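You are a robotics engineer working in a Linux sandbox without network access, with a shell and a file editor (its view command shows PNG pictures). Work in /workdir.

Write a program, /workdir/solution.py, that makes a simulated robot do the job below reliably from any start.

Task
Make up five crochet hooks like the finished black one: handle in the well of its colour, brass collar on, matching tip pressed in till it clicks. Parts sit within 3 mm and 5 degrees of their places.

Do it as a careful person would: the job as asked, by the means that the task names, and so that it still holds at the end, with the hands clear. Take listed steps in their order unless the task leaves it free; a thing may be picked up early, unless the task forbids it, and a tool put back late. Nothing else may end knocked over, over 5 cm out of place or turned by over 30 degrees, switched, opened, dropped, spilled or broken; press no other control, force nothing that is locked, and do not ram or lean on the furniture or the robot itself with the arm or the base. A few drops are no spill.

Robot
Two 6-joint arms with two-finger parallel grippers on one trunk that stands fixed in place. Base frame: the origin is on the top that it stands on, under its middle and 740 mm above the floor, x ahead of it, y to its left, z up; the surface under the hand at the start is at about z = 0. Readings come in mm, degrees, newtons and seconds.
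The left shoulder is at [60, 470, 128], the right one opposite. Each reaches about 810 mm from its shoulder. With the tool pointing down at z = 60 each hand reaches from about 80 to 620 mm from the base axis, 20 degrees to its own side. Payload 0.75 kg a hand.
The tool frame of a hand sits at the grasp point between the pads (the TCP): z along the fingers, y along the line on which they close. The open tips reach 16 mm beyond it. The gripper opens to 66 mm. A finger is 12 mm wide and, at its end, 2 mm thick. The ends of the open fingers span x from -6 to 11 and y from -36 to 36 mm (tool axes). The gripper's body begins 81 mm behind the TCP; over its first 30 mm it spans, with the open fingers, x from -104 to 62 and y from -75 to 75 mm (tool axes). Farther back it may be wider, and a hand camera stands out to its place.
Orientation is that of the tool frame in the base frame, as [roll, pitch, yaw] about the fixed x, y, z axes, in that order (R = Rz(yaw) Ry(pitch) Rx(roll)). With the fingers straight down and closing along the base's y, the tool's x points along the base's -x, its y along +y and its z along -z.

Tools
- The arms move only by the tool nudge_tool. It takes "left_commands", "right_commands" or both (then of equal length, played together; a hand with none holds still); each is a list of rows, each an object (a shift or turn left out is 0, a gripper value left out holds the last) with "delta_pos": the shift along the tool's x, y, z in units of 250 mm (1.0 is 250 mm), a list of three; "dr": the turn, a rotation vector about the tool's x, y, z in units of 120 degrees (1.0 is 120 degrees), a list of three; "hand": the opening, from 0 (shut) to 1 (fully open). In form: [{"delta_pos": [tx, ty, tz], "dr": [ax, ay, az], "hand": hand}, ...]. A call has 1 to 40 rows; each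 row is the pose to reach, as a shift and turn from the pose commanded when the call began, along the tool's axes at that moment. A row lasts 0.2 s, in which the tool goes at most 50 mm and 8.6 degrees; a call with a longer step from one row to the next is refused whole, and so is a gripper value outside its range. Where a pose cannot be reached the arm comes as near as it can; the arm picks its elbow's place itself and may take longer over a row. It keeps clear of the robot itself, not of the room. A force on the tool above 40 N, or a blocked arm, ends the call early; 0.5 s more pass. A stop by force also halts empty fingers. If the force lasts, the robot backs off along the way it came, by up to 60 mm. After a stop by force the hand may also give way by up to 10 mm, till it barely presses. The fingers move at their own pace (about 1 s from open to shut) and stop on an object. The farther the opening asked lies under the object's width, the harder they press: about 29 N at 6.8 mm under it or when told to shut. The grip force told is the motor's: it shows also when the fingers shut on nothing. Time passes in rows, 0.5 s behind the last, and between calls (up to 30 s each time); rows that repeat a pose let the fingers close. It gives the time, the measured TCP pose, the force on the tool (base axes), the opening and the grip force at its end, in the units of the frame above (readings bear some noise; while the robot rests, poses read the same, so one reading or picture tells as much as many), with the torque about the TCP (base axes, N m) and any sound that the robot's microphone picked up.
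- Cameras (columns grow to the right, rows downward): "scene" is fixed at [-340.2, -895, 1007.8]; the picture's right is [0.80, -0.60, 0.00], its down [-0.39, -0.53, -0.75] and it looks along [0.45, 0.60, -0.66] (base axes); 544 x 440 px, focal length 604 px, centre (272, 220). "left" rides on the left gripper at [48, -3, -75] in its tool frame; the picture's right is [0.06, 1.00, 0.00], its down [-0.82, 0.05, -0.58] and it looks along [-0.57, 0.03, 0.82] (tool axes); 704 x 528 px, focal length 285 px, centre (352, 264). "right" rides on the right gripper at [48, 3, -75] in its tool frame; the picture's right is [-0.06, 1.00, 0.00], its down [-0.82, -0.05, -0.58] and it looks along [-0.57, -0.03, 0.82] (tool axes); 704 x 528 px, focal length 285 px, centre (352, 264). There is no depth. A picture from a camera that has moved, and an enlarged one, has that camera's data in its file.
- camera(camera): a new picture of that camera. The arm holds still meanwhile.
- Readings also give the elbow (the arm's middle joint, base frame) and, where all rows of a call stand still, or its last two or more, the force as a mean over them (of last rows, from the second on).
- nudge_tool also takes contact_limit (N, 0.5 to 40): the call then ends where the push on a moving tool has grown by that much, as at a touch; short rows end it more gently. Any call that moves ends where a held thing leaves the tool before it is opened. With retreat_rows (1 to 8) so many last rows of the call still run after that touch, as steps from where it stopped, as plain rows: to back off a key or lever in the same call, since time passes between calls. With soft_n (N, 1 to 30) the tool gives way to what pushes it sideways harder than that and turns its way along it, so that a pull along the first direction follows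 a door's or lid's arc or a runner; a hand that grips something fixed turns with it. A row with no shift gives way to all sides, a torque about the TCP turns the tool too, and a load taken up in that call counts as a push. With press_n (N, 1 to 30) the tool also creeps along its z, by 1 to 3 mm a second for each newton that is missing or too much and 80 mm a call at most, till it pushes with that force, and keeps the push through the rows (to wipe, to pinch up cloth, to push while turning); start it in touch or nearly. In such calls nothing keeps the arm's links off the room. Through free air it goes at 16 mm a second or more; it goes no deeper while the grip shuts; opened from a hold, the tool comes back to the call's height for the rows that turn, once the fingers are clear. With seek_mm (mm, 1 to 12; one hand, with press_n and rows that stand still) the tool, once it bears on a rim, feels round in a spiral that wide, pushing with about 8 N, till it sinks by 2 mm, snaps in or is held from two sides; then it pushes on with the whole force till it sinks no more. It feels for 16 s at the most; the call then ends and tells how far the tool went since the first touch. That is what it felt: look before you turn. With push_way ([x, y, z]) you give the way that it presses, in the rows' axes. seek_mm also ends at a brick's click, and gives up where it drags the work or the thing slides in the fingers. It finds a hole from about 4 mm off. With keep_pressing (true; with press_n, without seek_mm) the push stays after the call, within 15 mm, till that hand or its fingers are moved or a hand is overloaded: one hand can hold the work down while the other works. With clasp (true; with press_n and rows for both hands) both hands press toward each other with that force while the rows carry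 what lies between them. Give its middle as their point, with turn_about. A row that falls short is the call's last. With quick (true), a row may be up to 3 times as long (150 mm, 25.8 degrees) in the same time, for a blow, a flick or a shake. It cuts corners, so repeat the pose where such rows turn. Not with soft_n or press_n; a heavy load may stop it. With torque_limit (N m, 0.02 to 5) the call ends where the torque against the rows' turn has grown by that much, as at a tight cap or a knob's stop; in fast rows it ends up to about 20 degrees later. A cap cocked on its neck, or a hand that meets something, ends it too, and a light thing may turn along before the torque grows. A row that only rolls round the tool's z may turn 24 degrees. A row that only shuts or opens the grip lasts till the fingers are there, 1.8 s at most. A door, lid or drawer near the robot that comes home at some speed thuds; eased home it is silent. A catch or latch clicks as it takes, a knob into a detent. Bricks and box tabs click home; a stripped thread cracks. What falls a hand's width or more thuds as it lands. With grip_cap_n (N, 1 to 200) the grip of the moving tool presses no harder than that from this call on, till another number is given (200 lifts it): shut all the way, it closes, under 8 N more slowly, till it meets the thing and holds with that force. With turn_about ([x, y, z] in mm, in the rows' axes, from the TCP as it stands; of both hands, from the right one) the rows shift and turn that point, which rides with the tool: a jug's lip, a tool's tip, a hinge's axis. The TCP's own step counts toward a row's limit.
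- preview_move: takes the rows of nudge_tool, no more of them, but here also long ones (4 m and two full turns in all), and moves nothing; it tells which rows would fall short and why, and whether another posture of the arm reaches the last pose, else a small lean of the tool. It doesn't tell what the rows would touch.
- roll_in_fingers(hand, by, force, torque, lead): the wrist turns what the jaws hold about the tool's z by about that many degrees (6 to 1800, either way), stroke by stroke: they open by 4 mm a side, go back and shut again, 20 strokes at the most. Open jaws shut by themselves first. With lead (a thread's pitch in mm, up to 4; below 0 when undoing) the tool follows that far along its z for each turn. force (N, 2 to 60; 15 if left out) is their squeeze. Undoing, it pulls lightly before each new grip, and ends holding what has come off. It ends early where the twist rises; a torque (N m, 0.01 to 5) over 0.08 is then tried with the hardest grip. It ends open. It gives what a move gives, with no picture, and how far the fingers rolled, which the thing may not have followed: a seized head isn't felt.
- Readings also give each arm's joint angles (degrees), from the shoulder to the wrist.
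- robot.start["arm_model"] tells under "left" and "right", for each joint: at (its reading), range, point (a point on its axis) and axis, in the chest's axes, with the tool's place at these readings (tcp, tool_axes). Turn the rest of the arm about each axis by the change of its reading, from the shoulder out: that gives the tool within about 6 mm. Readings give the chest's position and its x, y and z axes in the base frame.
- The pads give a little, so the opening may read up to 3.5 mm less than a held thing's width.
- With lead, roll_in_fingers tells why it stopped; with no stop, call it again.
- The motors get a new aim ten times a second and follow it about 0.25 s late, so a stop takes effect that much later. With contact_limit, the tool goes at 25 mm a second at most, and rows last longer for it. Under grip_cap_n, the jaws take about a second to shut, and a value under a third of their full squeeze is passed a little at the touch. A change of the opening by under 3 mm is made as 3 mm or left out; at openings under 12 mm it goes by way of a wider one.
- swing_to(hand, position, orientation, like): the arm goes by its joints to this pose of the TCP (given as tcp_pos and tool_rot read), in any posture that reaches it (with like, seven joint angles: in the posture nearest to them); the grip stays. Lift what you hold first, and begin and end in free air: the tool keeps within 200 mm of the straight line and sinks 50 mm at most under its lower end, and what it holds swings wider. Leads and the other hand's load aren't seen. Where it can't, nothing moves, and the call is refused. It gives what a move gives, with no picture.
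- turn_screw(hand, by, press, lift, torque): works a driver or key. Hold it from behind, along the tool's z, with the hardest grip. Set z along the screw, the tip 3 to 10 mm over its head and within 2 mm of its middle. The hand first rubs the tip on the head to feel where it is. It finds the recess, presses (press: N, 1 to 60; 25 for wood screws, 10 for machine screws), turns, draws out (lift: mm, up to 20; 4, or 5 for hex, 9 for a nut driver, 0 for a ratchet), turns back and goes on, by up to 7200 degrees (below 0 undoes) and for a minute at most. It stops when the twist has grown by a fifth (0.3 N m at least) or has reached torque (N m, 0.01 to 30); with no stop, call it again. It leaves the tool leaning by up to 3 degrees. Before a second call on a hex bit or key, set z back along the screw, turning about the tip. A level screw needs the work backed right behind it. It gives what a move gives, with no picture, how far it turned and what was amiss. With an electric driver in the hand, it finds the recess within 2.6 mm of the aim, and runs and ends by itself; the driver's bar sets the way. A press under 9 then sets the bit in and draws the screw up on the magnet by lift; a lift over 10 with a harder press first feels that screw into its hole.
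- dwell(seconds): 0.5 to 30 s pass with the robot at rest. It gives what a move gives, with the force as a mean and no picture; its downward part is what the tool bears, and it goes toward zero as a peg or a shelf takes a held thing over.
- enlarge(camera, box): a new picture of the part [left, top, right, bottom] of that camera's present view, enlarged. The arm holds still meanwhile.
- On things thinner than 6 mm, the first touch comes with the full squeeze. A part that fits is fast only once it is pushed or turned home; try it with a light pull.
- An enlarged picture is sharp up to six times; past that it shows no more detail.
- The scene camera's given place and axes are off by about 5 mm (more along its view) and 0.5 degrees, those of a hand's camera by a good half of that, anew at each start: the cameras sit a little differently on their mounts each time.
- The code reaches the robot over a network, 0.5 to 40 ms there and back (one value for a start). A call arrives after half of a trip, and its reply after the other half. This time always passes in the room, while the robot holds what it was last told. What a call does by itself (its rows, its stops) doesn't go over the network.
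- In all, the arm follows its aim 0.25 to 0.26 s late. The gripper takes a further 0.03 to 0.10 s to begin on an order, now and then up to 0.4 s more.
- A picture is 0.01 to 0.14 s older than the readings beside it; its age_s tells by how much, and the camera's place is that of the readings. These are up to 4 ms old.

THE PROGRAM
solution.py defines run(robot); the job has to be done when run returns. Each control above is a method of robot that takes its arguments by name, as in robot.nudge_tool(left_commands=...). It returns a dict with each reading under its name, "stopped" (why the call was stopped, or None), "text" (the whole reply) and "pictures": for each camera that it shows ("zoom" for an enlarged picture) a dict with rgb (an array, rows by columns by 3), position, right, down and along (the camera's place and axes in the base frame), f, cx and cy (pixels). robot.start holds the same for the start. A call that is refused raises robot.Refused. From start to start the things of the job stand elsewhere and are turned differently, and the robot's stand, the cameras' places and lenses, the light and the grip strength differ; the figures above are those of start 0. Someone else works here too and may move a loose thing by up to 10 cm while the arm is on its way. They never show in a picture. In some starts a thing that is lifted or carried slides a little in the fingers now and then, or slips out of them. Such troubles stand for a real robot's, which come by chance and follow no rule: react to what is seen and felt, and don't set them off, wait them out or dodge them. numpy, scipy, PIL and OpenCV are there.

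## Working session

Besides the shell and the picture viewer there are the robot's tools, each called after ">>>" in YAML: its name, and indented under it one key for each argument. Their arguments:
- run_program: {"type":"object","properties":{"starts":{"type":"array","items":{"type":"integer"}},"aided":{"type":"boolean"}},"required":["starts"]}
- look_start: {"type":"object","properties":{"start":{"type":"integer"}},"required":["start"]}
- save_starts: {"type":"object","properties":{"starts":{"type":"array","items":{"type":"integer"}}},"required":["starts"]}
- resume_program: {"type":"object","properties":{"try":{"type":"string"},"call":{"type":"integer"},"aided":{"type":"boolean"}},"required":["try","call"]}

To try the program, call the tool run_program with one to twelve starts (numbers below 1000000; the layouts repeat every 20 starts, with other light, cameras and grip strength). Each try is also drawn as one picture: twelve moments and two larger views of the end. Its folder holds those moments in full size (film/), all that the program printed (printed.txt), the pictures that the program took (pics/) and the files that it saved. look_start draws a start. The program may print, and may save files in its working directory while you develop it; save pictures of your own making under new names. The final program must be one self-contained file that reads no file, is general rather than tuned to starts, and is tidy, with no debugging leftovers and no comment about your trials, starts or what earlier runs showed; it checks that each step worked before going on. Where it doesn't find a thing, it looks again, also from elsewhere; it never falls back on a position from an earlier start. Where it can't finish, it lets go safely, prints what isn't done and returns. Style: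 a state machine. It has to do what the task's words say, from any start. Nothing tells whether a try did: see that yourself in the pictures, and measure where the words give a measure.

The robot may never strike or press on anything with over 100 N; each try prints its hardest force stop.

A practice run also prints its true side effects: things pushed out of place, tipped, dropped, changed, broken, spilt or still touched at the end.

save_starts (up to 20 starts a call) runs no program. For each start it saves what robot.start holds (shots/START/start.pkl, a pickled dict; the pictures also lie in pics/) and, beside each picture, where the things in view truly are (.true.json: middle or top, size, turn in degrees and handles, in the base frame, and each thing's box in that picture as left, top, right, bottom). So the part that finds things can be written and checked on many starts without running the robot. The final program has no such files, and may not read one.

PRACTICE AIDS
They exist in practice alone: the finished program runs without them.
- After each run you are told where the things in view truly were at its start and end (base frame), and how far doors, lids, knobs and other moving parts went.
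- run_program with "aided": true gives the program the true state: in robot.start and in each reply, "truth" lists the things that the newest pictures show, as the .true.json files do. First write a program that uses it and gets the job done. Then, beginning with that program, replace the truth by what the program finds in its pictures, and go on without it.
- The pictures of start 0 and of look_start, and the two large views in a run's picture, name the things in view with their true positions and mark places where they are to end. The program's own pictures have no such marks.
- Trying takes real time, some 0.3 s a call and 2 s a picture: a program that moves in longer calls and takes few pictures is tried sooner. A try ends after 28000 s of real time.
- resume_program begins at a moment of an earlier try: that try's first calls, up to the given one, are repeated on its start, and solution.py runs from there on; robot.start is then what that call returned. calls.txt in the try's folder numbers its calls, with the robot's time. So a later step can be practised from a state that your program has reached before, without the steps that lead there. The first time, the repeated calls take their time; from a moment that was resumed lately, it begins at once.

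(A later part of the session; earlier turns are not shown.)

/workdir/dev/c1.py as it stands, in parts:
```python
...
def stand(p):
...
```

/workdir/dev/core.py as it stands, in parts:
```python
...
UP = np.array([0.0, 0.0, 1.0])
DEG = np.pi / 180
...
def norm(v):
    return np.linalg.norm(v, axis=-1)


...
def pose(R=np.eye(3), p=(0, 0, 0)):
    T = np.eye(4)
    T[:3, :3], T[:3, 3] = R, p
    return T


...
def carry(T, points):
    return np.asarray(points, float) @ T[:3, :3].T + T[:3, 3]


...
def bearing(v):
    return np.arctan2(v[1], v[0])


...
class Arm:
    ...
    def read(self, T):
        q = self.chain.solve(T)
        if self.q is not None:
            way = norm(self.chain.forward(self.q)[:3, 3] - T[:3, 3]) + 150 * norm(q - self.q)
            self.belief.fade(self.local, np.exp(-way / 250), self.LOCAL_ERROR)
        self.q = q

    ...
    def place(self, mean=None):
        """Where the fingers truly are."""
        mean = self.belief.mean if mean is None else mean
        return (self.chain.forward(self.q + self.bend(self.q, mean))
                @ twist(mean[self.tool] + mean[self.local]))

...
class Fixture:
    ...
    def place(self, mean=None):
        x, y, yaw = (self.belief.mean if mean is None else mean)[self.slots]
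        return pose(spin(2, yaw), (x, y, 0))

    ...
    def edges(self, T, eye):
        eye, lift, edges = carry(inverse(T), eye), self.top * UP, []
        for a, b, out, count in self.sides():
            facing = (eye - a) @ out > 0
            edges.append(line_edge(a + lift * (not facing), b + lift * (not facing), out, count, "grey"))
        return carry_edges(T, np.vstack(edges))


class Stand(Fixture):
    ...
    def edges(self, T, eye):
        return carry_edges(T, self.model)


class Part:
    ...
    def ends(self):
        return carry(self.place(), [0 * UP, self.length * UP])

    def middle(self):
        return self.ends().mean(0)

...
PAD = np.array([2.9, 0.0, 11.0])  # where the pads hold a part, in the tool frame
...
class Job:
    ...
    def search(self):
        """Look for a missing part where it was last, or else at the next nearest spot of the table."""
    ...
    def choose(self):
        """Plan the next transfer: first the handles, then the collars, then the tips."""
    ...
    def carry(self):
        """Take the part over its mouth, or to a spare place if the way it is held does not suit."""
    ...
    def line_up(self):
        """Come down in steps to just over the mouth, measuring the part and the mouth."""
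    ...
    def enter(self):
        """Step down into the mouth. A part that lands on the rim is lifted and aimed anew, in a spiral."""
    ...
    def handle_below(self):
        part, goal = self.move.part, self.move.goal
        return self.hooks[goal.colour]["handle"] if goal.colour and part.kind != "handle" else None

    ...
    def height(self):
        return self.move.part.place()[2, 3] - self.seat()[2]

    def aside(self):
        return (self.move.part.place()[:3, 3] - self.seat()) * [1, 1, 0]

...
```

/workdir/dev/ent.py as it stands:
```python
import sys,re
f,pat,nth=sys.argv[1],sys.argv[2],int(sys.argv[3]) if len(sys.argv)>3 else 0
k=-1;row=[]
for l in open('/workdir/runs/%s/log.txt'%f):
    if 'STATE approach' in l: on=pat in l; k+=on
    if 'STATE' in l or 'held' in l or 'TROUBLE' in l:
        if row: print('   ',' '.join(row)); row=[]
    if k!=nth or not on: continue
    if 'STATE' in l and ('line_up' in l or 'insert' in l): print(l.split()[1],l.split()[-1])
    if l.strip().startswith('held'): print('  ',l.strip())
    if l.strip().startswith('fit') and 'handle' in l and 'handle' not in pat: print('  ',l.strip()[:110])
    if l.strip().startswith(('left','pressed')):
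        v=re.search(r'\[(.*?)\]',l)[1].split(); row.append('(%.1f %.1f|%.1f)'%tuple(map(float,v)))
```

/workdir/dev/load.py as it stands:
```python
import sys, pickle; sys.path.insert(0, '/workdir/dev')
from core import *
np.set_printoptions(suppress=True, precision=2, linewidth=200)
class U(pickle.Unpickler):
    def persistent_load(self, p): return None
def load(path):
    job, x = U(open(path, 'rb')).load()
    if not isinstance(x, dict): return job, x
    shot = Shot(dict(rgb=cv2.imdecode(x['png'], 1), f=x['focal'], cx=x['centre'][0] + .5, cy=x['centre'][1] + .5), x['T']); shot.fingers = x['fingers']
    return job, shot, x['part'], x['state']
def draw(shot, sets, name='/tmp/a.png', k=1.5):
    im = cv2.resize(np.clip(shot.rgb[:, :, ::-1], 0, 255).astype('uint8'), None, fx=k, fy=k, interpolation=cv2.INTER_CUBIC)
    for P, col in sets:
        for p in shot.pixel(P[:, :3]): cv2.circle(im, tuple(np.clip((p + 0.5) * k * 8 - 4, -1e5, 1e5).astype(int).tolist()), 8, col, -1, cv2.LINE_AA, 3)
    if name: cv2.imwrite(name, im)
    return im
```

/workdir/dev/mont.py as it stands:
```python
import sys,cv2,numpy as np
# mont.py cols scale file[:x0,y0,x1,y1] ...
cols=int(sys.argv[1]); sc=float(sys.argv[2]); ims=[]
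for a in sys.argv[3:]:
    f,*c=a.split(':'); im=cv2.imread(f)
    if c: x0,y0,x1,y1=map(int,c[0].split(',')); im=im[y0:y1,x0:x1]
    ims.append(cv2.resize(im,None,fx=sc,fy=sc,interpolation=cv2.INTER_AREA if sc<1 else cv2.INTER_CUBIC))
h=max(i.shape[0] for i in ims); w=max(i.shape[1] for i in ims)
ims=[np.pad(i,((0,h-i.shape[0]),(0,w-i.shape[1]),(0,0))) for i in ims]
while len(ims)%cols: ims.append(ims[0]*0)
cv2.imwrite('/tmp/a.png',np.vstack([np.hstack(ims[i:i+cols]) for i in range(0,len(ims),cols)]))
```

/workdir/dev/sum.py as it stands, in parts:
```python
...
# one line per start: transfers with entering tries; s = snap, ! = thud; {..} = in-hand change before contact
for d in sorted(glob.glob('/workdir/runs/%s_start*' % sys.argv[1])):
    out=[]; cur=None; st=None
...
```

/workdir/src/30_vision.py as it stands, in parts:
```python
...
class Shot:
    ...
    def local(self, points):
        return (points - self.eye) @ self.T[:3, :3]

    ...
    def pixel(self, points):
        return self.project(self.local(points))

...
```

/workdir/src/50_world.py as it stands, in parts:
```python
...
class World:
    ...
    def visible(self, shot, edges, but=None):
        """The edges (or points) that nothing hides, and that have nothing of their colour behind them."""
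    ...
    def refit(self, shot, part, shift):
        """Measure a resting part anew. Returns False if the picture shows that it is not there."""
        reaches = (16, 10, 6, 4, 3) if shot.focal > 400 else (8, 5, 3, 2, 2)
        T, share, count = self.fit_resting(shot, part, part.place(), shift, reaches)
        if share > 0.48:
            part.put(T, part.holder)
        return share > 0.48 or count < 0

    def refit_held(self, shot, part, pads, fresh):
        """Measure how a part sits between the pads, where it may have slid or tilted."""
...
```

```bash
cd /workdir/dev; ls ../runs/025_start1018/v04[5-9]* | xargs -n1 basename | tr '\n' ' '; awk '/STATE line_up.*call 451/,/STATE line_up.*call 478/' ../runs/025_start1018/log.txt | grep -v "fit v" | cut -c1-200; python3 mont.py 2 0.6 ../runs/025_start1018/v0456.jpg ../runs/025_start1018/v0477.jpg ../runs/025_start1018/v0480.jpg ../runs/025_start1018/v0483.jpg
```

```text
v0453.jpg v0456.jpg v0477.jpg v0480.jpg v0483.jpg v0499.jpg    STATE line_up ('right', 'brass collar') call 451
   fix right stand False 0.96 0.46 [ 290.57 -182.18   -0.03]
   held brass collar [ 2.02 -0.12 12.2 ] [ 0.  0. -1.]
    mv r t 635.9 n 5 at [ 171.68 -165.07  152.56] lag [-0.05  0.39 -0.2   0.14  0.01  0.14] F [-1.1 -2.7  1.7] w 15.7 31.9   
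   fix right stand False 0.98 0.15 [ 290.49 -182.24   -0.03]
   held brass collar [ 2.02 -0.12 12.2 ] [ 0.  0. -1.]
    mv r t 638.4 n 9 at [ 171.04 -166.84  140.72] lag [-0.08  0.06 -0.06  0.15  0.14 -0.06] F [0.5 0.4 4.8] w 15.7 30.9   
   fix right stand False 0.98 1.3 [ 290.51 -182.23   -0.03]
   STATE enter ('right', 'brass collar') call 458
    mv r t 639.8 n 4 at [ 171.54 -165.43  137.74] lag [-0.1  -0.03  0.01  0.15  0.31 -0.01] F [-0.5 -0.7  4.7] w 15.7 30.7   
    mv r t 641.2 n 4 at [ 171.95 -165.4   135.05] lag [-0.04  0.19 -0.04 -0.08  0.35  0.24] F [-1.7 -3.   1.3] w 15.7 30.4   
    mv r t 642.5 n 4 at [ 172.04 -165.21  134.95] lag [-0.04  0.22 -0.05 -0.08  0.31 -0.16] F [-1.3 -2.5  3.2] w 15.7 31.0   
    mv r t 643.8 n 4 at [ 171.86 -165.82  134.74] lag [-0.04  0.24 -0.04 -0.09 -0.22 -0.15] F [-0.1 -1.1  1.6] w 15.7 31.4   
   left [ 0.25  0.26 13.52] enter 0 [-0.55 -0.81]
    mv r t 645.1 n 4 at [ 171.39 -166.85  131.69] lag [-0.07 -0.09  0.09 -0.01 -0.07 -0.2 ] F [-0.8 -2.6  3.6] w 15.7 30.9   
   left [-0.34 -1.   10.49] enter 0 [-0.25 -0.17]
    mv r t 646.5 n 4 at [ 171.84 -165.35  131.48] lag [-0.12 -0.34 -0.07  0.11  0.34 -0.3 ] F [-2.4 -6.9  7.7] w 15.7 30.6   
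   left [ 0.1   0.58 10.28] enter 3 [-0.21 -0.38]
    mv r t 647.8 n 4 at [ 172.12 -164.25  130.67] lag [-0.1  -0.33 -0.35  0.1   0.44 -0.37] F [-2.5 -8.1  7.7] w 15.7 31.1   
   left [0.37 1.61 9.47] enter 6 [-0.15 -0.19]
    mv r t 649.1 n 4 at [ 171.2  -166.81  129.01] lag [-0.13 -0.66 -0.44  0.15  0.19 -0.39] F [-1.7 -6.4  9.7] w 15.7 31.0   
   left [-0.69 -1.28  7.85] enter 6 [0.24 0.74]
   STATE insert ('right', 'brass collar') call 466
    mv r t 650.5 n 4 at [ 171.1  -166.71  128.91] lag [-0.11 -0.75 -0.3   0.16  0.16 -0.36] F [ 0.3 -1.2 14.4] w 15.7 30.6   
   left [-0.8  -1.18  7.75] 3 [0.24 0.74]
    mv r t 651.8 n 4 at [ 171.09 -166.5   128.91] lag [-0.09 -0.45 -0.34  0.16  0.16 -0.35] F [-0.5 -0.4 12.8] w 15.7 30.7   
   left [-0.8  -0.97  7.75] 6 [0.24 0.74]
    mv r t 653.1 n 4 at [ 171.08 -166.3   128.81] lag [-0.08 -0.71 -0.43  0.16  0.06 -0.35] F [ 1.1  4.7 16.2] w 15.7 31.0   
   left [-0.8  -0.73  7.65] 9 [0.21 0.65]
    mv r t 654.4 n 4 at [ 170.99 -166.6   128.51] lag [-0.09 -0.92 -0.53  0.16  0.02 -0.35] F [ 0.1  2.2 15. ] w 15.7 30.9   
   left [-0.9  -1.04  7.35] 12 [0.21 0.65]
    mv r t 655.8 n 4 at [ 170.52 -168.22  126.89] lag [-0.1  -1.02 -0.47  0.15  0.12 -0.26] F [ 0.5  3.1 17.7] w 15.7 30.9   
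   left [-1.41 -2.79  5.75] 9 [0.34 1.02]
    mv r t 657.1 n 4 at [ 170.5  -167.71  126.3 ] lag [-0.07 -0.81 -0.21  0.15  0.56 -0.24] F [-2.7 -6.8 13.7] w 15.7 31.1   
   left [-1.42 -2.25  5.15] 12 [0.31 0.93]
    mv r t 658.4 n 4 at [ 171.26 -166.18  126.23] lag [-0.05 -1.02 -0.47  0.07  0.26 -0.12] F [-0.7 -2.2 17. ] w 15.7 31.5   
   left [-0.59 -0.59  5.07] 15 [0.1  0.57]
   TROUBLE the brass collar is stuck on its way in
   STATE recover ('right', 'brass collar') call 473
    mv r t 659.8 n 4 at [ 171.25 -166.18  126.03] lag [-0.05 -1.01 -0.44  0.07  0.22 -0.12] F [-0.7 -2.  16.4] w 15.7 30.7   
    mv r t 662.7 n 12 at [ 170.61 -167.13  160.89] lag [-0.01  1.6   0.63  0.09 -0.12  0.01] F [ 0.  0. -8.] w 15.7 31.1   
   fix right stand False 0.96 0.22 [ 290.57 -182.31   -0.02]
   held brass collar [ 2.46 -0.2   9.3 ] [ 0.36  0.01 -0.93]
   STATE carry ('right', 'brass collar') call 477
   travel right 75.0 [26.67 37.97]
    mv r t 665.6 n 9 at [ 172.71 -163.97  171.35] lag [-0.18 -0.11  0.85  0.16 -0.45  0.14] F [ -4.2 -11.9  -4.7] w 15.7 31.4   
   STATE line_up ('right', 'brass collar') call 478
```

View /tmp/a.png

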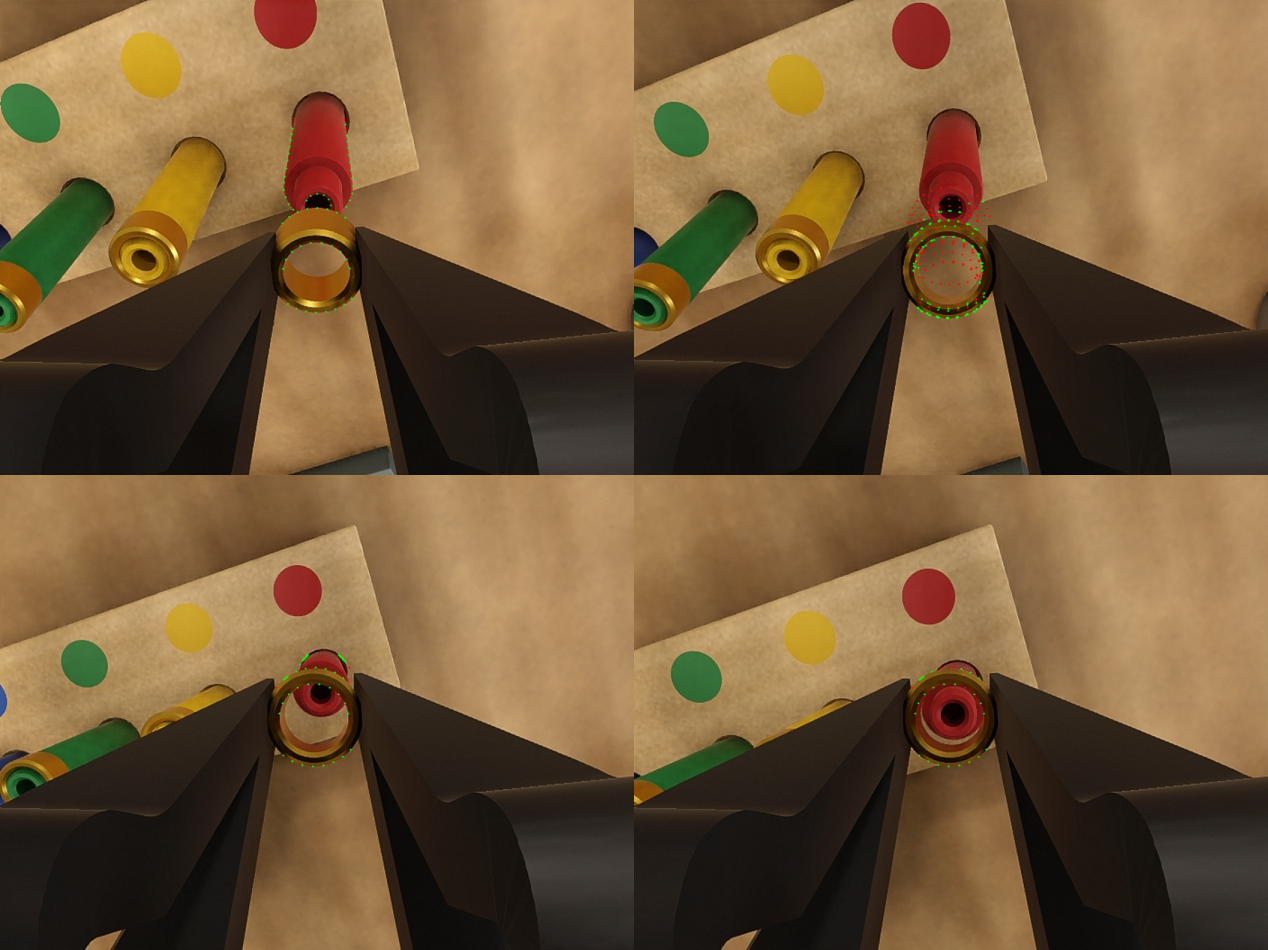

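```bash
cd /workdir/dev; cat h3.py; python3 - <<'E'
import pickle
from load import *
T=pickle.load(open('/workdir/runs/025_start1018/truth.pkl','rb'))
for c,t in T:
    if c in (452,455,457,476,479,482,484,498,501,503):
        print(c,[(x) for x in t if ('collar' in x['name'] or 'handle' in x['name']) and abs(x['middle'][0]-170)<15 and abs(x['middle'][1]+166)<15])
        try:
            job,shot,_,st=load('/workdir/runs/025_start1018/s%04d.pkl'%c); print('     est',job.move.part.middle(), job.move.part.place()[:3,2], job.world.handles['red'].middle(), job.world.stand.place()[:3,3])
        except FileNotFoundError: pass
E
```

```text
from load import *
import sys
d='/workdir/runs/'+sys.argv[1]
tr=pickle.load(open(d+'/truth.pkl','rb'))
a,b=int(sys.argv[2]),int(sys.argv[3]); last=set()
for n,t in tr:
    cur={(tuple(np.round(it['centre']).astype(int).tolist()),round(it['yaw']),round(it.get('tilt',0))) for it in t if it['name']==sys.argv[4]}
    if a<=n<=b and cur-last: print(n,cur-last)
    last=curTraceback (most recent call last):
  File "<stdin>", line 6, in <module>
KeyError: 'middle'
```

```bash
cd /workdir/dev; python3 - <<'E'
import pickle
from load import *
T=pickle.load(open('/workdir/runs/025_start1018/truth.pkl','rb'))
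for c,t in T:
    if c in (452,455,457,476,479,482,484,498,501,503):
        print(c,[{k:v for k,v in x.items() if k not in('box','size')} for x in t if ('collar' in x['name'] or 'handle' in x['name']) and abs(x['centre'][0]-170)<15 and abs(x['centre'][1]+166)<15])
        try:
            job,shot,_,st=load('/workdir/runs/025_start1018/s%04d.pkl'%c); print('     est',job.move.part.middle(), job.move.part.place()[:3,2], job.world.handles['red'].middle(), job.world.stand.place()[:3,3])
        except FileNotFoundError: pass
E
```

```text
452 [{'name': 'hook handle', 'centre': [170.0, -166.0, 62.0], 'yaw': -146.0, 'tilt': 0, 'foot_top_z': [11.0, 113.0]}, {'name': 'brass collar', 'centre': [170.0, -167.0, 159.0], 'yaw': 6.0, 'tilt': 2, 'foot_top_z': [153.0, 165.0]}]
     est [ 171.63 -168.8   159.75] [-0.01 -0.04  1.  ] [ 171.42 -167.17   62.  ] [ 290.49 -182.24    0.  ]
455 [{'name': 'hook handle', 'centre': [170.0, -166.0, 62.0], 'yaw': -146.0, 'tilt': 0, 'foot_top_z': [11.0, 113.0]}, {'name': 'brass collar', 'centre': [169.0, -167.0, 139.0], 'yaw': 6.0, 'tilt': 2, 'foot_top_z': [133.0, 146.0]}]
     est [ 171.26 -167.95  138.55] [-0.01 -0.03  1.  ] [ 171.25 -167.43   62.  ] [ 290.51 -182.23    0.  ]
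457 [{'name': 'hook handle', 'centre': [170.0, -166.0, 62.0], 'yaw': -146.0, 'tilt': 0, 'foot_top_z': [11.0, 113.0]}, {'name': 'brass collar', 'centre': [169.0, -168.0, 128.0], 'yaw': 6.0, 'tilt': 1, 'foot_top_z': [122.0, 134.0]}]
476 [{'name': 'hook handle', 'centre': [170.0, -167.0, 62.0], 'yaw': -147.0, 'tilt': 0, 'foot_top_z': [11.0, 113.0]}, {'name': 'brass collar', 'centre': [169.0, -169.0, 150.0], 'yaw': 4.0, 'tilt': 22, 'foot_top_z': [141.0, 160.0]}]
     est [ 170.37 -170.9   146.64] [0.   0.01 1.  ] [ 171.32 -167.59   62.  ] [ 290.53 -182.26    0.  ]
479 [{'name': 'hook handle', 'centre': [170.0, -167.0, 62.0], 'yaw': -147.0, 'tilt': 0, 'foot_top_z': [11.0, 113.0]}, {'name': 'brass collar', 'centre': [170.0, -168.0, 163.0], 'yaw': 6.0, 'tilt': 4, 'foot_top_z': [156.0, 169.0]}]
     est [ 171.44 -170.42  162.15] [-0.01 -0.04  1.  ] [ 171.29 -167.57   62.  ] [ 290.49 -182.29    0.  ]
482 [{'name': 'hook handle', 'centre': [170.0, -167.0, 62.0], 'yaw': -147.0, 'tilt': 0, 'foot_top_z': [11.0, 113.0]}, {'name': 'brass collar', 'centre': [168.0, -171.0, 143.0], 'yaw': 6.0, 'tilt': 4, 'foot_top_z': [136.0, 149.0]}]
     est [ 169.81 -172.81  141.97] [-0.01 -0.03  1.  ] [ 170.1  -169.6    61.99] [ 290.47 -182.36    0.  ]
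484 [{'name': 'hook handle', 'centre': [170.0, -167.0, 62.0], 'yaw': -147.0, 'tilt': 0, 'foot_top_z': [11.0, 113.0]}, {'name': 'brass collar', 'centre': [168.0, -171.0, 129.0], 'yaw': 6.0, 'tilt': 4, 'foot_top_z': [122.0, 135.0]}]
498 [{'name': 'hook handle', 'centre': [169.0, -166.0, 62.0], 'yaw': -147.0, 'tilt': 0, 'foot_top_z': [11.0, 113.0]}, {'name': 'brass collar', 'centre': [167.0, -170.0, 150.0], 'yaw': 6.0, 'tilt': 3, 'foot_top_z': [143.0, 156.0]}]
     est [ 169.17 -172.58  149.3 ] [-0.01 -0.02  1.  ] [ 170.09 -169.65   61.99] [ 290.47 -182.4     0.  ]
501 [{'name': 'hook handle', 'centre': [169.0, -166.0, 62.0], 'yaw': -147.0, 'tilt': 0, 'foot_top_z': [11.0, 113.0]}, {'name': 'brass collar', 'centre': [168.0, -170.0, 141.0], 'yaw': 6.0, 'tilt': 4, 'foot_top_z': [135.0, 148.0]}]
503 [{'name': 'hook handle', 'centre': [169.0, -166.0, 62.0], 'yaw': -147.0, 'tilt': 0, 'foot_top_z': [11.0, 113.0]}, {'name': 'brass collar', 'centre': [168.0, -170.0, 141.0], 'yaw': 6.0, 'tilt': 4, 'foot_top_z': [135.0, 148.0]}]
     est [ 169.49 -171.8   140.61] [-0.01 -0.03  1.  ] [ 170.08 -169.64   61.99] [ 290.45 -182.41    0.  ]
```

```bash
cd /workdir/dev; for n in 0 1 3 4; do python3 ent.py 025_start1013 "brass collar" $n | grep -v "fit v" | uniq | cut -c1-200; echo; done; python3 ent.py 025_start1008 "brass collar" 4 | cut -c1-200 | uniq
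```

```text
   held brass collar [ 2.92 -0.11 11.78] [-0. -0. -1.]
line_up 307
   held brass collar [ 2.92 -0.11 11.78] [-0. -0. -1.]
    (-0.3 -0.4|13.3) (0.6 0.4|11.4) (0.5 0.3|11.3)
    (0.3 0.2|14.2) (0.1 0.2|11.2) (0.2 0.3|11.1)
line_up 326
   held brass collar [ 2.92 -0.11 11.78] [-0. -0. -1.]
    (0.1 -0.6|14.5) (-0.1 -0.9|11.6) (0.3 -0.4|11.5)
    (0.5 0.5|14.5) (1.5 1.9|11.9) (1.0 1.1|11.3)
line_up 342
   held brass collar [ 2.92 -0.11 11.78] [-0. -0. -1.]
    (-0.1 -0.4|13.4) (-0.8 0.5|11.2) (-0.6 0.7|11.1)
    (0.4 -0.0|14.0) (1.2 0.3|11.3) (1.6 0.8|11.2)
line_up 362
   held brass collar [ 2.92 -0.11 11.78] [-0. -0. -1.]
    (-0.1 1.0|13.7) (-0.2 1.3|11.2) (-0.2 1.3|8.2)
insert 377
    (-0.3 1.0|3.9) (-0.8 0.8|2.2) (-0.6 1.0|1.2)

   held brass collar [ 2.9  -0.12 10.15] [-0.  0. -1.]
line_up 400
   held brass collar [ 2.9  -0.12 10.15] [-0.  0. -1.]
    (-0.5 0.1|15.6) (-0.8 -0.7|10.8) (-0.3 0.2|10.5)
    (-0.1 0.2|15.2) (-0.2 -0.3|10.8) (0.8 1.1|10.7)
line_up 422
   held brass collar [ 2.9  -0.12 10.15] [-0.  0. -1.]
    (0.2 -0.9|14.2) (-0.9 -0.4|10.1) (0.7 0.7|10.0) (0.7 0.7|9.8) (-0.1 -0.2|1.0)
insert 437

   held brass collar [ 2.81 -0.14 12.71] [-0.01  0.   -1.  ]
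line_up 488
   held brass collar [ 2.81 -0.14 12.71] [-0.01  0.   -1.  ]
    (-0.5 -0.1|11.7) (-0.4 -0.3|10.0) (-0.3 -0.2|10.0) (0.2 0.8|9.7)
    (-0.3 -0.3|15.1) (0.4 -0.3|10.2) (1.0 0.6|10.1) (0.7 0.3|9.9) (-0.2 -0.5|9.8)
line_up 508
   held brass collar [ 2.81 -0.14 12.71] [-0.01  0.   -1.  ]
    (0.1 -0.1|11.0) (0.4 0.2|10.2) (0.2 -0.0|10.1) (0.3 0.4|10.1)
    (0.6 -0.0|13.2) (1.2 1.0|10.2) (1.3 1.0|10.2) (0.8 0.5|10.0) (0.9 0.7|10.0)
line_up 530
   held brass collar [ 2.81 -0.14 12.71] [-0.01  0.   -1.  ]
    (-0.9 -0.5|14.8) (-0.2 -0.9|10.0) (0.0 0.4|9.8) (-0.8 0.6|9.8) (-0.6 1.2|9.8)
    (0.5 -0.6|12.0) (0.8 -0.5|9.6) (0.6 -0.6|9.6) (0.7 -0.4|9.5) (0.6 0.4|9.8)
line_up 554
   held brass collar [ 2.89 -0.12 12.01] [ 0.04 -0.01 -1.  ]
    (-0.4 0.9|10.2) (0.1 1.2|4.9)
insert 564
    (0.1 1.3|0.7)

   held brass collar [ 2.5  -0.13 12.05] [-0.18  0.   -0.98]
line_up 583
   held brass collar [ 3.13 -0.13 14.04] [-0.18 -0.   -0.98]
    (-0.5 -0.2|14.0) (0.8 0.9|10.4) (0.0 0.1|10.5)
    (-0.7 0.6|14.8) (-0.3 0.4|10.6) (0.2 1.4|10.2) (0.1 1.9|10.2) (-0.9 1.0|10.2)
line_up 610
   held brass collar [ 3.13 -0.13 14.04] [-0.18 -0.   -0.98]
    (-0.3 -0.3|15.0) (0.2 -0.6|10.4) (0.0 0.2|10.7)
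    (0.0 0.2|14.1) (-0.4 -0.2|10.8) (-0.0 0.7|10.7)
line_up 634
   held brass collar [ 3.13 -0.13 14.04] [-0.18 -0.   -0.98]
    (-0.7 -0.2|14.5) (-0.2 1.0|8.1)
insert 647
    (-0.5 0.6|3.2) (-0.6 0.5|0.5)

   held brass collar [ 2.76 -0.04 11.03] [ 0.    0.01 -1.  ]
line_up 454
   held brass collar [ 2.76 -0.04 11.03] [ 0.    0.01 -1.  ]
   fit v0456.jpg red handle share 0.87 45 bias -0.02 [-0.13 -0.04 -0.12] [-0.31  0.03 -0.  ]
   held brass collar [ 2.76 -0.04 11.03] [ 0.    0.01 -1.  ]
   fit v0460.jpg red handle share 0.79 33 bias -0.07 [ 0.2   0.06 -0.2 ] [-0.05 -0.27  0.  ]
    (-0.1 -0.4|15.0) (0.4 -0.3|11.2) (1.3 0.4|11.0)
    (-0.1 0.1|12.6) (0.5 -0.1|11.4)
line_up 477
   held brass collar [ 2.76 -0.04 11.03] [ 0.    0.01 -1.  ]
   fit v0479.jpg red handle share 0.86 35 bias -0.11 [-0.23 -0.17 -0.19] [-0.36 -0.11 -0.  ]
   held brass collar [ 2.76 -0.04 11.03] [ 0.    0.01 -1.  ]
   fit v0482.jpg red handle share 0.77 30 bias -0.06 [-0.04 -0.   -0.07] [-0.18 -0.14  0.  ]
    (0.3 -0.9|14.2) (0.3 -1.0|11.1) (-0.7 -0.2|10.9)
    (-0.1 0.7|12.6) (-0.3 0.7|11.4)
line_up 492
   held brass collar [ 2.76 -0.04 11.03] [ 0.    0.01 -1.  ]
   fit v0494.jpg red handle share 0.85 40 bias -0.02 [-0.03 -0.07 -0.09] [-0.24 -0.24 -0.  ]
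   held brass collar [ 2.76 -0.04 11.03] [ 0.    0.01 -1.  ]
   fit v0497.jpg red handle share 0.88 33 bias -0.03 [-0.08 -0.21 -0.1 ] [-0.48 -0.07 -0.  ]
    (-0.8 -0.2|12.8) (0.0 -0.5|11.6)
    (0.4 -0.5|13.7) (-0.1 -0.3|11.6) (2.4 0.9|11.2)
line_up 511
   held brass collar [ 2.76 -0.04 11.03] [ 0.    0.01 -1.  ]
   fit v0513.jpg red handle share 0.85 40 bias -0.03 [-0.27 -0.09 -0.08] [-0.59  0.08 -0.  ]
   held brass collar [ 2.76 -0.04 11.03] [ 0.    0.01 -1.  ]
   fit v0516.jpg red handle share 0.86 28 bias -0.09 [ 0.13  0.13 -0.15] [-0.34 -0.08  0.  ]
    (-0.2 0.8|13.4) (0.6 2.4|11.3) (0.1 0.5|11.2)
    (-0.2 -1.2|14.4) (0.1 -0.8|11.2) (1.4 0.0|10.7)
line_up 530
   held brass collar [ 2.76 -0.04 11.03] [ 0.    0.01 -1.  ]
   fit v0532.jpg red handle share 0.87 39 bias -0.12 [-0.05 -0.04 -0.14] [-0.64  0.09 -0.  ]
   held brass collar [ 2.76 -0.04 11.03] [ 0.    0.01 -1.  ]
   fit v0536.jpg red handle share 0.87 30 bias -0.08 [-0.02 -0.02 -0.06] [-0.67  0.07 -0.  ]
    (0.2 -0.1|13.0) (2.2 1.1|10.6) (1.9 0.8|10.6)
    (-1.0 0.5|13.4) (0.5 0.9|11.1) (0.8 1.3|11.0)
line_up 553
   held brass collar [ 2.76 -0.04 11.03] [ 0.    0.01 -1.  ]
   fit v0555.jpg red handle share 0.89 44 bias 0.02 [-0.01 -0.06 -0.01] [-0.7   0.14  0.  ]
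   held brass collar [ 2.76 -0.04 11.03] [ 0.    0.01 -1.  ]
   fit v0559.jpg red handle share 0.86 35 bias -0.1 [-0.03  0.07 -0.15] [-0.64  0.17  0.  ]
    (0.9 -1.1|12.5) (1.4 -1.2|7.0)
insert 568
    (1.1 -1.7|0.7)
```

```bash
cd /workdir/dev; cat > k5.py <<'E'
from load import *
import sys
ims=[]
for spec in sys.argv[1:]:
    run,n=spec.split(':')
    job, shot, part, st = load('/workdir/runs/%s/s%04d.pkl' % (run,int(n)))
    w=job.world; part=job.move.part; h=job.handle_below()
    w.refit_held(shot,part,part.holder.place()@pose(p=PAD),False); w.refit(shot,h,0.4)
    k=4.5
    im=draw(shot,[(w.visible(shot,part.edges(part.place(),shot.eye),part),(0,255,0)),(w.visible(shot,h.edges(h.place(),shot.eye),h),(255,255,0))],None,k=k)
    u=(shot.pixel(part.middle())*k).astype(int)
    im=np.pad(im,((700,700),(400,400),(0,0)))
    ims.append(im[u[1]+700-720+20:u[1]+700+260,u[0]+400-260:u[0]+400+260])
    print(spec,'h',job.height(),'aside',job.aside(),'tilt',h.place()[:2,2]/DEG,'foot',h.local[:3,3],'held',carry(part.local,8*UP))
cv2.imwrite('/tmp/a.png',np.hstack(ims))
E
python3 k5.py 025_start1008:460 025_start1008:559 025_start1013:312
```

```text
025_start1008:460 h 32.30649513938606 aside [-1.28 -0.46  0.  ] tilt [-0.27  0.05] foot [-120.2    12.06   11.  ] held [ 2.76 -0.04 11.03]
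025_start1008:559 h 33.40785624082578 aside [-0.8  -0.12  0.  ] tilt [0.17 0.64] foot [-119.72   12.68   11.  ] held [ 2.76 -0.04 11.03]
025_start1013:312 h 33.47248197395416 aside [ 0.62 -1.48  0.  ] tilt [-0.11  0.53] foot [72.1  11.92 11.  ] held [ 2.92 -0.11 11.78]
```

View /tmp/a.png

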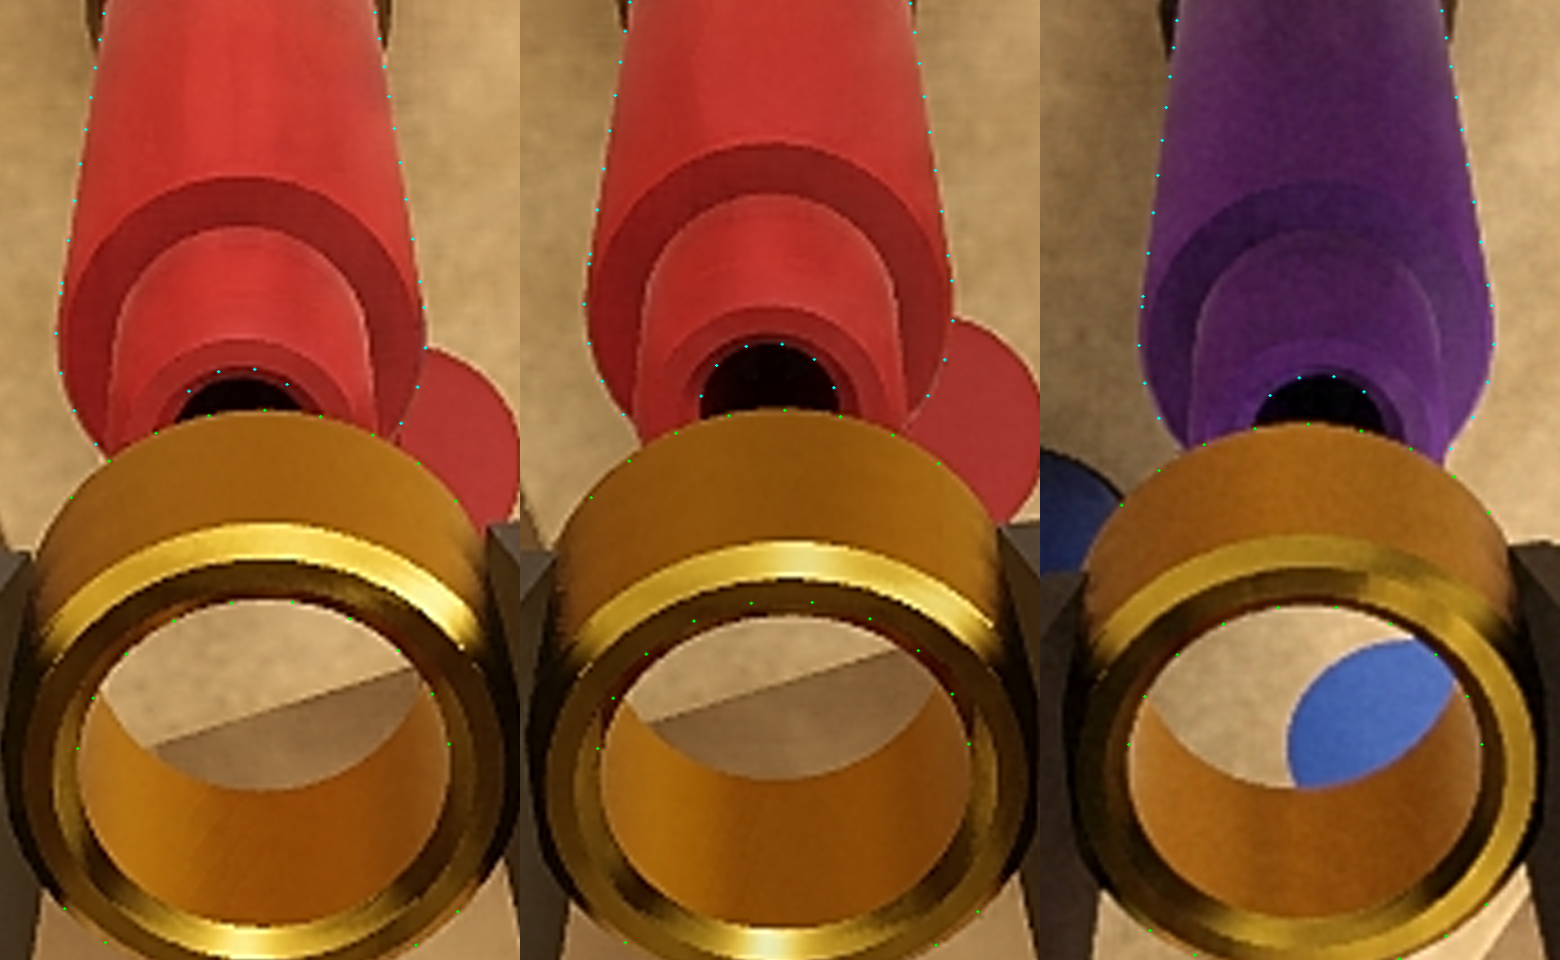

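```bash
cd /workdir/dev; cat > k6.py <<'E'
from load import *
import sys,re,glob,os
for d in sorted(glob.glob('/workdir/runs/%s_start*'%sys.argv[1])):
    tr=dict(pickle.load(open(d+'/truth.pkl','rb')))
    log=open(d+'/log.txt').read()
    for seg in log.split('STATE approach')[1:]:
        if 'collar' not in seg[:40] or 'STATE line_up' not in seg: continue
        a=int(re.search(r'STATE line_up.*call (\d+)',seg)[1]); m=re.search(r'STATE enter.*call (\d+)',seg)
        if not m: continue
        b=int(m[1])
        ent=seg[m.end():]; ent=ent[:ent.index('STATE')]
        L=[np.array(x.split(),float) for x in re.findall(r'left \[(.*?)\]',ent)]
        job,shot,_,st=load(d+'/s%04d.pkl'%b); local=job.move.part.local; h=job.handle_below(); hp=h.ends()[1]
        E=[];S=[]
        for c in range(a+1,b+1):
            if not os.path.exists(d+'/s%04d.pkl'%c): continue
            job,shot,_,st=load(d+'/s%04d.pkl'%c)
            if shot.focal>400: continue
            arm=job.move.arm; mid=carry(arm.place()@local,6*UP)
            t=[x for x in tr[c] if 'collar' in x['name'] and norm(np.array(x['centre'])-mid)<12]
            s=[x for x in tr[c] if 'handle' in x['name'] and norm(np.array(x['centre'][:2])-hp[:2])<12]
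            if t and s: E.append(np.array(t[0]['centre'])-mid); S.append(np.array(s[0]['centre'])+51*UP-hp)
        if not E: continue
        R=arm.place()[:3,:3]*[1,1,-1]; e=np.mean(E,0)-np.mean(S,0)
        print(d[-4:],h.colour[:3],'err(tool x,y,up)',e@R,'held',carry(local,8*UP),'touch',L[1]@R,'last',L[-1]@R,'IN' if L[-1][2]<8.5 else 'stall true %.1f'%(L[-1][2]+e[2]))
E
python3 k6.py 025
```

```text
1000 pur err(tool x,y,up) [-0.12 -0.05  0.74] held [ 1.54 -0.1  10.64] touch [-1.26  0.73 10.98] last [-3.68  1.84 10.45] stall true 11.8
1000 blu err(tool x,y,up) [-0.48 -0.72  0.38] held [ 2.39 -0.09 11.95] touch [-2.79 -0.28  4.2 ] last [-2.79 -0.28  4.2 ] IN
1000 gre err(tool x,y,up) [-0.51 -0.2   0.63] held [ 3.52 -0.09 12.21] touch [-0.69  0.13  6.09] last [-0.69  0.13  6.09] IN
1000 yel err(tool x,y,up) [-0.34 -0.15  0.54] held [ 2.95 -0.09 12.63] touch [-2.85  0.48 10.98] last [-2.85  0.48 10.98] stall true 11.9
1000 red err(tool x,y,up) [0.23 0.43 0.83] held [ 3.13 -0.11 11.29] touch [-1.74 -0.07  8.21] last [-1.74 -0.07  8.21] IN
1008 pur err(tool x,y,up) [ 0.03 -0.13 -0.02] held [ 2.16 -0.01 10.31] touch [-0.23  0.49  8.03] last [-0.23  0.49  8.03] IN
1008 blu err(tool x,y,up) [0.92 0.19 0.94] held [ 1.81 -0.02 12.64] touch [-0.26 -0.09 10.78] last [-0.73 -0.36 10.57] stall true 11.5
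1008 gre err(tool x,y,up) [ 0.22 -0.3   0.16] held [ 2.72 -0.03 11.23] touch [1.07 0.06 4.81] last [1.07 0.06 4.81] IN
1008 yel err(tool x,y,up) [1.02 0.1  1.26] held [ 2.38 -0.06 11.77] touch [-0.48 -1.24  9.98] last [-1.52  0.03  8.8 ] stall true 10.1
1008 red err(tool x,y,up) [ 0.32 -0.23  0.09] held [ 2.76 -0.04 11.03] touch [-0.05 -0.37 11.24] last [-1.1  -0.77 10.99] stall true 11.1
1011 pur err(tool x,y,up) [ 0.17 -0.02  0.51] held [ 2.25 -0.04 10.88] touch [-0.89  1.4   6.52] last [-0.89  1.4   6.52] IN
1011 blu err(tool x,y,up) [-0.08  0.11  0.58] held [ 2.66  0.01 10.43] touch [-0.81 -0.34 10.01] last [-0.29 -0.34  4.67] IN
1011 gre err(tool x,y,up) [ 1.37 -0.46  1.4 ] held [ 2.74 -0.07 12.24] touch [ 0.22 -0.49  4.86] last [ 0.22 -0.49  4.86] IN
1011 yel err(tool x,y,up) [ 0.51 -0.32  0.74] held [ 1.77 -0.02 11.39] touch [-2.34 -0.05  8.79] last [-0.97 -0.17  3.57] IN
1011 red err(tool x,y,up) [ 0.3  -0.54  0.66] held [ 3.34 -0.05 12.5 ] touch [-0.93 -0.83  8.28] last [-0.93 -0.83  8.28] IN
1013 pur err(tool x,y,up) [ 0.1  -0.38  0.09] held [ 2.92 -0.11 11.78] touch [-0.84 -0.66 11.36] last [-0.8  -0.62 11.26] stall true 11.4
1013 blu err(tool x,y,up) [0.7  0.43 0.85] held [ 2.9  -0.12 10.15] touch [ 0.14  0.75 10.8 ] last [-0.48  0.02 10.5 ] stall true 11.3
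1013 gre err(tool x,y,up) [0.36 0.3  0.68] held [ 2.51 -0.13 12.31] touch [-0.86  0.45  7.68] last [-0.86  0.45  7.68] IN
1013 yel err(tool x,y,up) [1.57 0.28 1.69] held [ 2.81 -0.14 12.71] touch [-0.09  0.29 10.02] last [-0.83 -0.67  9.71] stall true 11.4
1013 red err(tool x,y,up) [1.1  0.38 1.31] held [ 3.13 -0.13 14.04] touch [-2.54 -1.02 10.12] last [-1.9  -0.1  10.32] stall true 11.6
1016 pur err(tool x,y,up) [0.9  0.25 0.34] held [ 3.3  -0.05 10.73] touch [1.74 0.16 7.59] last [1.74 0.16 7.59] IN
1016 blu err(tool x,y,up) [ 0.71  0.25 -0.19] held [ 2.58 -0.05 12.19] touch [-1.48 -0.63  3.65] last [-1.48 -0.63  3.65] IN
1016 gre err(tool x,y,up) [0.38 0.03 0.32] held [ 3.77 -0.05 10.42] touch [-1.37  0.19 11.17] last [-1.37  0.19 11.17] stall true 11.5
1016 yel err(tool x,y,up) [0.68 0.15 0.84] held [ 3.53 -0.07 11.88] touch [-1.6  -0.42  2.91] last [-1.6  -0.42  2.91] IN
1016 red err(tool x,y,up) [0.85 0.13 0.42] held [ 2.51 -0.04 11.18] touch [-0.57 -0.08  4.49] last [-0.57 -0.08  4.49] IN
1017 pur err(tool x,y,up) [ 0.53 -0.66  0.95] held [ 2.48 -0.08 10.75] touch [-0.4   0.03  7.45] last [-0.4   0.03  7.45] IN
1017 gre err(tool x,y,up) [0.53 0.29 0.97] held [ 3.08 -0.11 12.65] touch [ 0.22 -0.17  6.98] last [ 0.22 -0.17  6.98] IN
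1017 yel err(tool x,y,up) [0.41 0.1  0.65] held [ 3.1  -0.06 12.09] touch [-1.14 -0.74 10.83] last [-1.14 -0.74 10.83] stall true 11.5
1017 red err(tool x,y,up) [ 0.67 -0.07  0.54] held [ 3.67 -0.06 10.18] touch [-0.48  0.31  8.58] last [-2.02 -0.85  2.02] IN
1018 pur err(tool x,y,up) [-0.04 -0.37  0.39] held [ 2.09 -0.13 11.37] touch [-2.06 -0.12 10.47] last [-2.06 -0.12 10.47] stall true 11.1
1018 blu err(tool x,y,up) [-0.17  0.2   0.69] held [ 1.99 -0.13 12.33] touch [-0.49  0.42  7.92] last [-0.49  0.42  7.92] IN
1018 gre err(tool x,y,up) [0.41 0.34 1.26] held [ 1.38 -0.18 10.75] touch [-0.74  0.62  9.1 ] last [0.48 0.59 2.1 ] IN
1018 yel err(tool x,y,up) [0.27 0.28 0.49] held [ 1.46 -0.15 11.65] touch [ 0.31 -0.37 11.61] last [-2.2  -0.56 10.69] stall true 11.3
1018 red err(tool x,y,up) [0.43 0.43 0.89] held [ 2.02 -0.12 12.2 ] touch [ 0.78  0.02 10.51] last [1.22 0.28 7.89] IN
1018 red err(tool x,y,up) [0.77 0.26 1.39] held [ 1.5  -0.13 11.78] touch [ 0.68  0.11 10.63] last [-0.46  0.05 10.38] stall true 11.7
1019 pur err(tool x,y,up) [0.29 0.23 1.39] held [ 1.76 -0.14 11.07] touch [-1.21  0.4  10.7 ] last [-1.29 -0.05 10.69] stall true 12.1
1019 blu err(tool x,y,up) [-0.28  0.29  0.92] held [ 2.13 -0.12 12.72] touch [-0.77 -0.01  7.96] last [-0.77 -0.01  7.96] IN
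1019 gre err(tool x,y,up) [-0.03 -0.55  0.71] held [ 2.94 -0.12 10.82] touch [-0.3  -1.03  6.51] last [-0.3  -1.03  6.51] IN
1019 yel err(tool x,y,up) [-0.28 -0.41  0.71] held [ 2.39 -0.12 11.81] touch [0.02 0.3  5.45] last [0.02 0.3  5.45] IN
1019 red err(tool x,y,up) [-0.08 -0.51  0.42] held [ 2.19 -0.13 11.86] touch [-2.35  0.22  7.16] last [-2.35  0.22  7.16] IN
```

```bash
cd /workdir/dev; cat > k7.py <<'E'
from load import *
import sys,re,glob,os
d='/workdir/runs/'+sys.argv[1]
tr=dict(pickle.load(open(d+'/truth.pkl','rb')))
log=open(d+'/log.txt').read()
for seg in log.split('STATE approach')[1:]:
    if not any(c+' tip' in seg[:40] for c in sys.argv[2:]): continue
    print(seg[:40].split('\n')[0]); call=None
    for l in seg.split('\n'):
        m=re.search(r'fit v(\d+).jpg \w+ tip',l)
        if m: call=int(m[1])
        if 'STATE' in l and any(k in l for k in('carry','enter','release')) or 'TROUBLE' in l: print('  ',l.strip())
        if l.strip().startswith('notch'):
            job,shot,_,st=load(d+'/s%04d.pkl'%call); p=job.move.part
            t=[x for x in tr[call] if x['name']=='hook tip' and norm(np.array(x['centre'])-p.middle())<15]
            est=bearing(p.place()[:3,0])/DEG
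            print('     ',call,'turn,score,rival,eye',l.split()[3:],'true-est %.1f'%((t[0]['yaw']-est+180)%360-180) if t else None, 'tilt',t and t[0]['tilt'], 'dz %.1f'%(t[0]['centre'][2]-p.middle()[2]) if t else '')
    m=re.search(r'STATE choose.*call (\d+)',seg)
    if m:
        t=[x['yaw'] for x in tr[int(m[1])] if x['name']=='hook tip' and norm(np.array(x['centre'][:2])-p.middle()[:2])<15]; print('      end',t, bearing(job.world.stand.place()[:3,0])/DEG)
E
python3 k7.py 025_start1011 red yellow; python3 k7.py 025_start1013 blue green yellow red;  python3 k7.py 025_start1017 red
```

```text
 ('right', 'yellow tip') call 609
      624 turn,score,rival,eye ['-3.0', '16.65', '6.62', '-60.7'] true-est -0.6 tilt 1 dz -0.4
   STATE carry ('right', 'yellow tip') call 624
      628 turn,score,rival,eye ['-1.5', '15.11', '6.17', '-60.7'] true-est -0.6 tilt 1 dz 0.2
      631 turn,score,rival,eye ['0.0', '15.58', '6.44', '-60.7'] true-est -0.2 tilt 1 dz -0.2
   STATE enter ('right', 'yellow tip') call 634
   STATE release ('right', 'yellow tip') call 651
      end [147.0] 148.4308319654376
 ('right', 'red tip') call 656
      671 turn,score,rival,eye ['1.5', '10.85', '6.59', '30.31'] true-est 0.4 tilt 1 dz -0.3
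   STATE carry ('right', 'red tip') call 671
      675 turn,score,rival,eye ['4.5', '10.46', '7.2', '30.31'] true-est 0.6 tilt 1 dz 0.4
      680 turn,score,rival,eye ['6.0', '10.96', '7.47', '30.31'] true-est 0.8 tilt 1 dz 0.1
   TROUBLE the red tip has moved in the fingers
      684 turn,score,rival,eye ['0.0', '10.48', '6.95', '24.31'] true-est -5.0 tilt 1 dz 0.4
   STATE carry ('right', 'red tip') call 684
      687 turn,score,rival,eye ['0.0', '10.44', '6.97', '24.31'] true-est -5.3 tilt 2 dz 0.1
      691 turn,score,rival,eye ['-1.5', '9.78', '6.88', '24.31'] true-est -5.4 tilt 2 dz -0.0
   STATE enter ('right', 'red tip') call 693
   STATE release ('right', 'red tip') call 704
      end [139.0] 148.378499528182
 ('right', 'blue tip') call 694
      711 turn,score,rival,eye ['-3.0', '17.49', '6.32', '-46.72'] true-est -0.8 tilt 1 dz -0.4
   STATE carry ('right', 'blue tip') call 711
      714 turn,score,rival,eye ['-16.5', '13.5', '6.94', '-46.19'] true-est -12.4 tilt 1 dz 0.9
   TROUBLE the blue tip has moved in the fingers
      718 turn,score,rival,eye ['-1.5', '13.52', '6.73', '-29.69'] true-est 4.2 tilt 1 dz 0.8
   STATE carry ('right', 'blue tip') call 718
      721 turn,score,rival,eye ['-3.0', '13.72', '7.57', '-29.69'] true-est 3.8 tilt 2 dz 0.5
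      724 turn,score,rival,eye ['-3.0', '13.71', '7.49', '-29.69'] true-est 4.7 tilt 1 dz 0.9
   STATE enter ('right', 'blue tip') call 728
   STATE release ('right', 'blue tip') call 739
      end [-124.0] -128.40986401806674
 ('right', 'green tip') call 744
      760 turn,score,rival,eye ['0.0', '19.41', '6.84', '-46.16'] true-est -0.0 tilt 2 dz 0.3
   STATE carry ('right', 'green tip') call 760
      764 turn,score,rival,eye ['13.5', '15.67', '7.39', '-46.16'] true-est 12.0 tilt 1 dz 0.2
   TROUBLE the green tip has moved in the fingers
      768 turn,score,rival,eye ['0.0', '17.38', '7.91', '-59.66'] true-est -1.2 tilt 1 dz 0.3
   STATE carry ('right', 'green tip') call 768
      771 turn,score,rival,eye ['0.0', '13.55', '6.93', '-59.66'] true-est -2.0 tilt 2 dz -0.5
      775 turn,score,rival,eye ['-6.0', '14.69', '7.71', '-60.07'] true-est -1.5 tilt 1 dz 0.3
   TROUBLE the green tip has moved in the fingers
      779 turn,score,rival,eye ['0.0', '13.49', '7.01', '-54.07'] true-est 4.4 tilt 1 dz 0.8
   STATE carry ('right', 'green tip') call 779
      782 turn,score,rival,eye ['0.0', '15.45', '7.26', '-54.07'] true-est 4.3 tilt 1 dz 0.8
      785 turn,score,rival,eye ['0.0', '13.78', '7.36', '-54.07'] true-est 4.1 tilt 1 dz 0.1
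   STATE enter ('right', 'green tip') call 787
   STATE release ('right', 'green tip') call 796
      end [-124.0] -128.22722155976422
 ('right', 'yellow tip') call 801
      816 turn,score,rival,eye ['-1.5', '18.59', '6.92', '-61.28'] true-est 0.1 tilt 1 dz -0.3
   STATE carry ('right', 'yellow tip') call 816
      820 turn,score,rival,eye ['0.0', '15.66', '6.85', '-61.28'] true-est 0.1 tilt 1 dz 0.4
      823 turn,score,rival,eye ['0.0', '16.38', '7.38', '-61.28'] true-est 0.3 tilt 1 dz -0.4
   STATE enter ('right', 'yellow tip') call 825
   STATE release ('right', 'yellow tip') call 833
      end [-128.0] -128.23728957770842
 ('right', 'red tip') call 838
      854 turn,score,rival,eye ['1.5', '13.14', '7.05', '-30.15'] true-est 0.1 tilt 1 dz -0.6
   STATE carry ('right', 'red tip') call 854
      858 turn,score,rival,eye ['0.0', '14.23', '7.0', '-30.26'] true-est 2.5 tilt 1 dz -3.2
      862 turn,score,rival,eye ['3.0', '13.11', '7.08', '-30.26'] true-est 2.8 tilt 2 dz -0.5
   STATE enter ('right', 'red tip') call 864
   STATE release ('right', 'red tip') call 880
      end [-126.0] -128.39075238983233
 ('right', 'red tip') call 545
      561 turn,score,rival,eye ['0.0', '15.86', '8.44', '27.25'] true-est -0.8 tilt 1 dz -0.4
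   STATE carry ('right', 'red tip') call 561
      564 turn,score,rival,eye ['10.5', '10.19', '7.7', '27.25'] true-est -0.7 tilt 1 dz -0.8
   TROUBLE the red tip has moved in the fingers
      568 turn,score,rival,eye ['-10.5', '10.21', '8.04', '16.75'] true-est -11.5 tilt 1 dz -0.1
   STATE carry ('right', 'red tip') call 568
      571 turn,score,rival,eye ['-10.5', '10.82', '8.58', '16.75'] true-est -11.8 tilt 1 dz -0.8
      574 turn,score,rival,eye ['-6.0', '10.52', '7.34', '16.75'] true-est -11.7 tilt 1 dz -0.7
   TROUBLE the red tip has moved in the fingers
      578 turn,score,rival,eye ['-6.0', '11.52', '7.51', '22.46'] true-est -6.0 tilt 1 dz -0.7
   STATE carry ('right', 'red tip') call 578
      581 turn,score,rival,eye ['0.0', '12.67', '8.12', '28.46'] true-est 0.1 tilt 1 dz -0.9
      584 turn,score,rival,eye ['0.0', '12.5', '7.09', '28.46'] true-est 0.4 tilt 1 dz -0.5
   STATE enter ('right', 'red tip') call 586
   STATE release ('right', 'red tip') call 599
      end [178.0] 177.47767207985063
```

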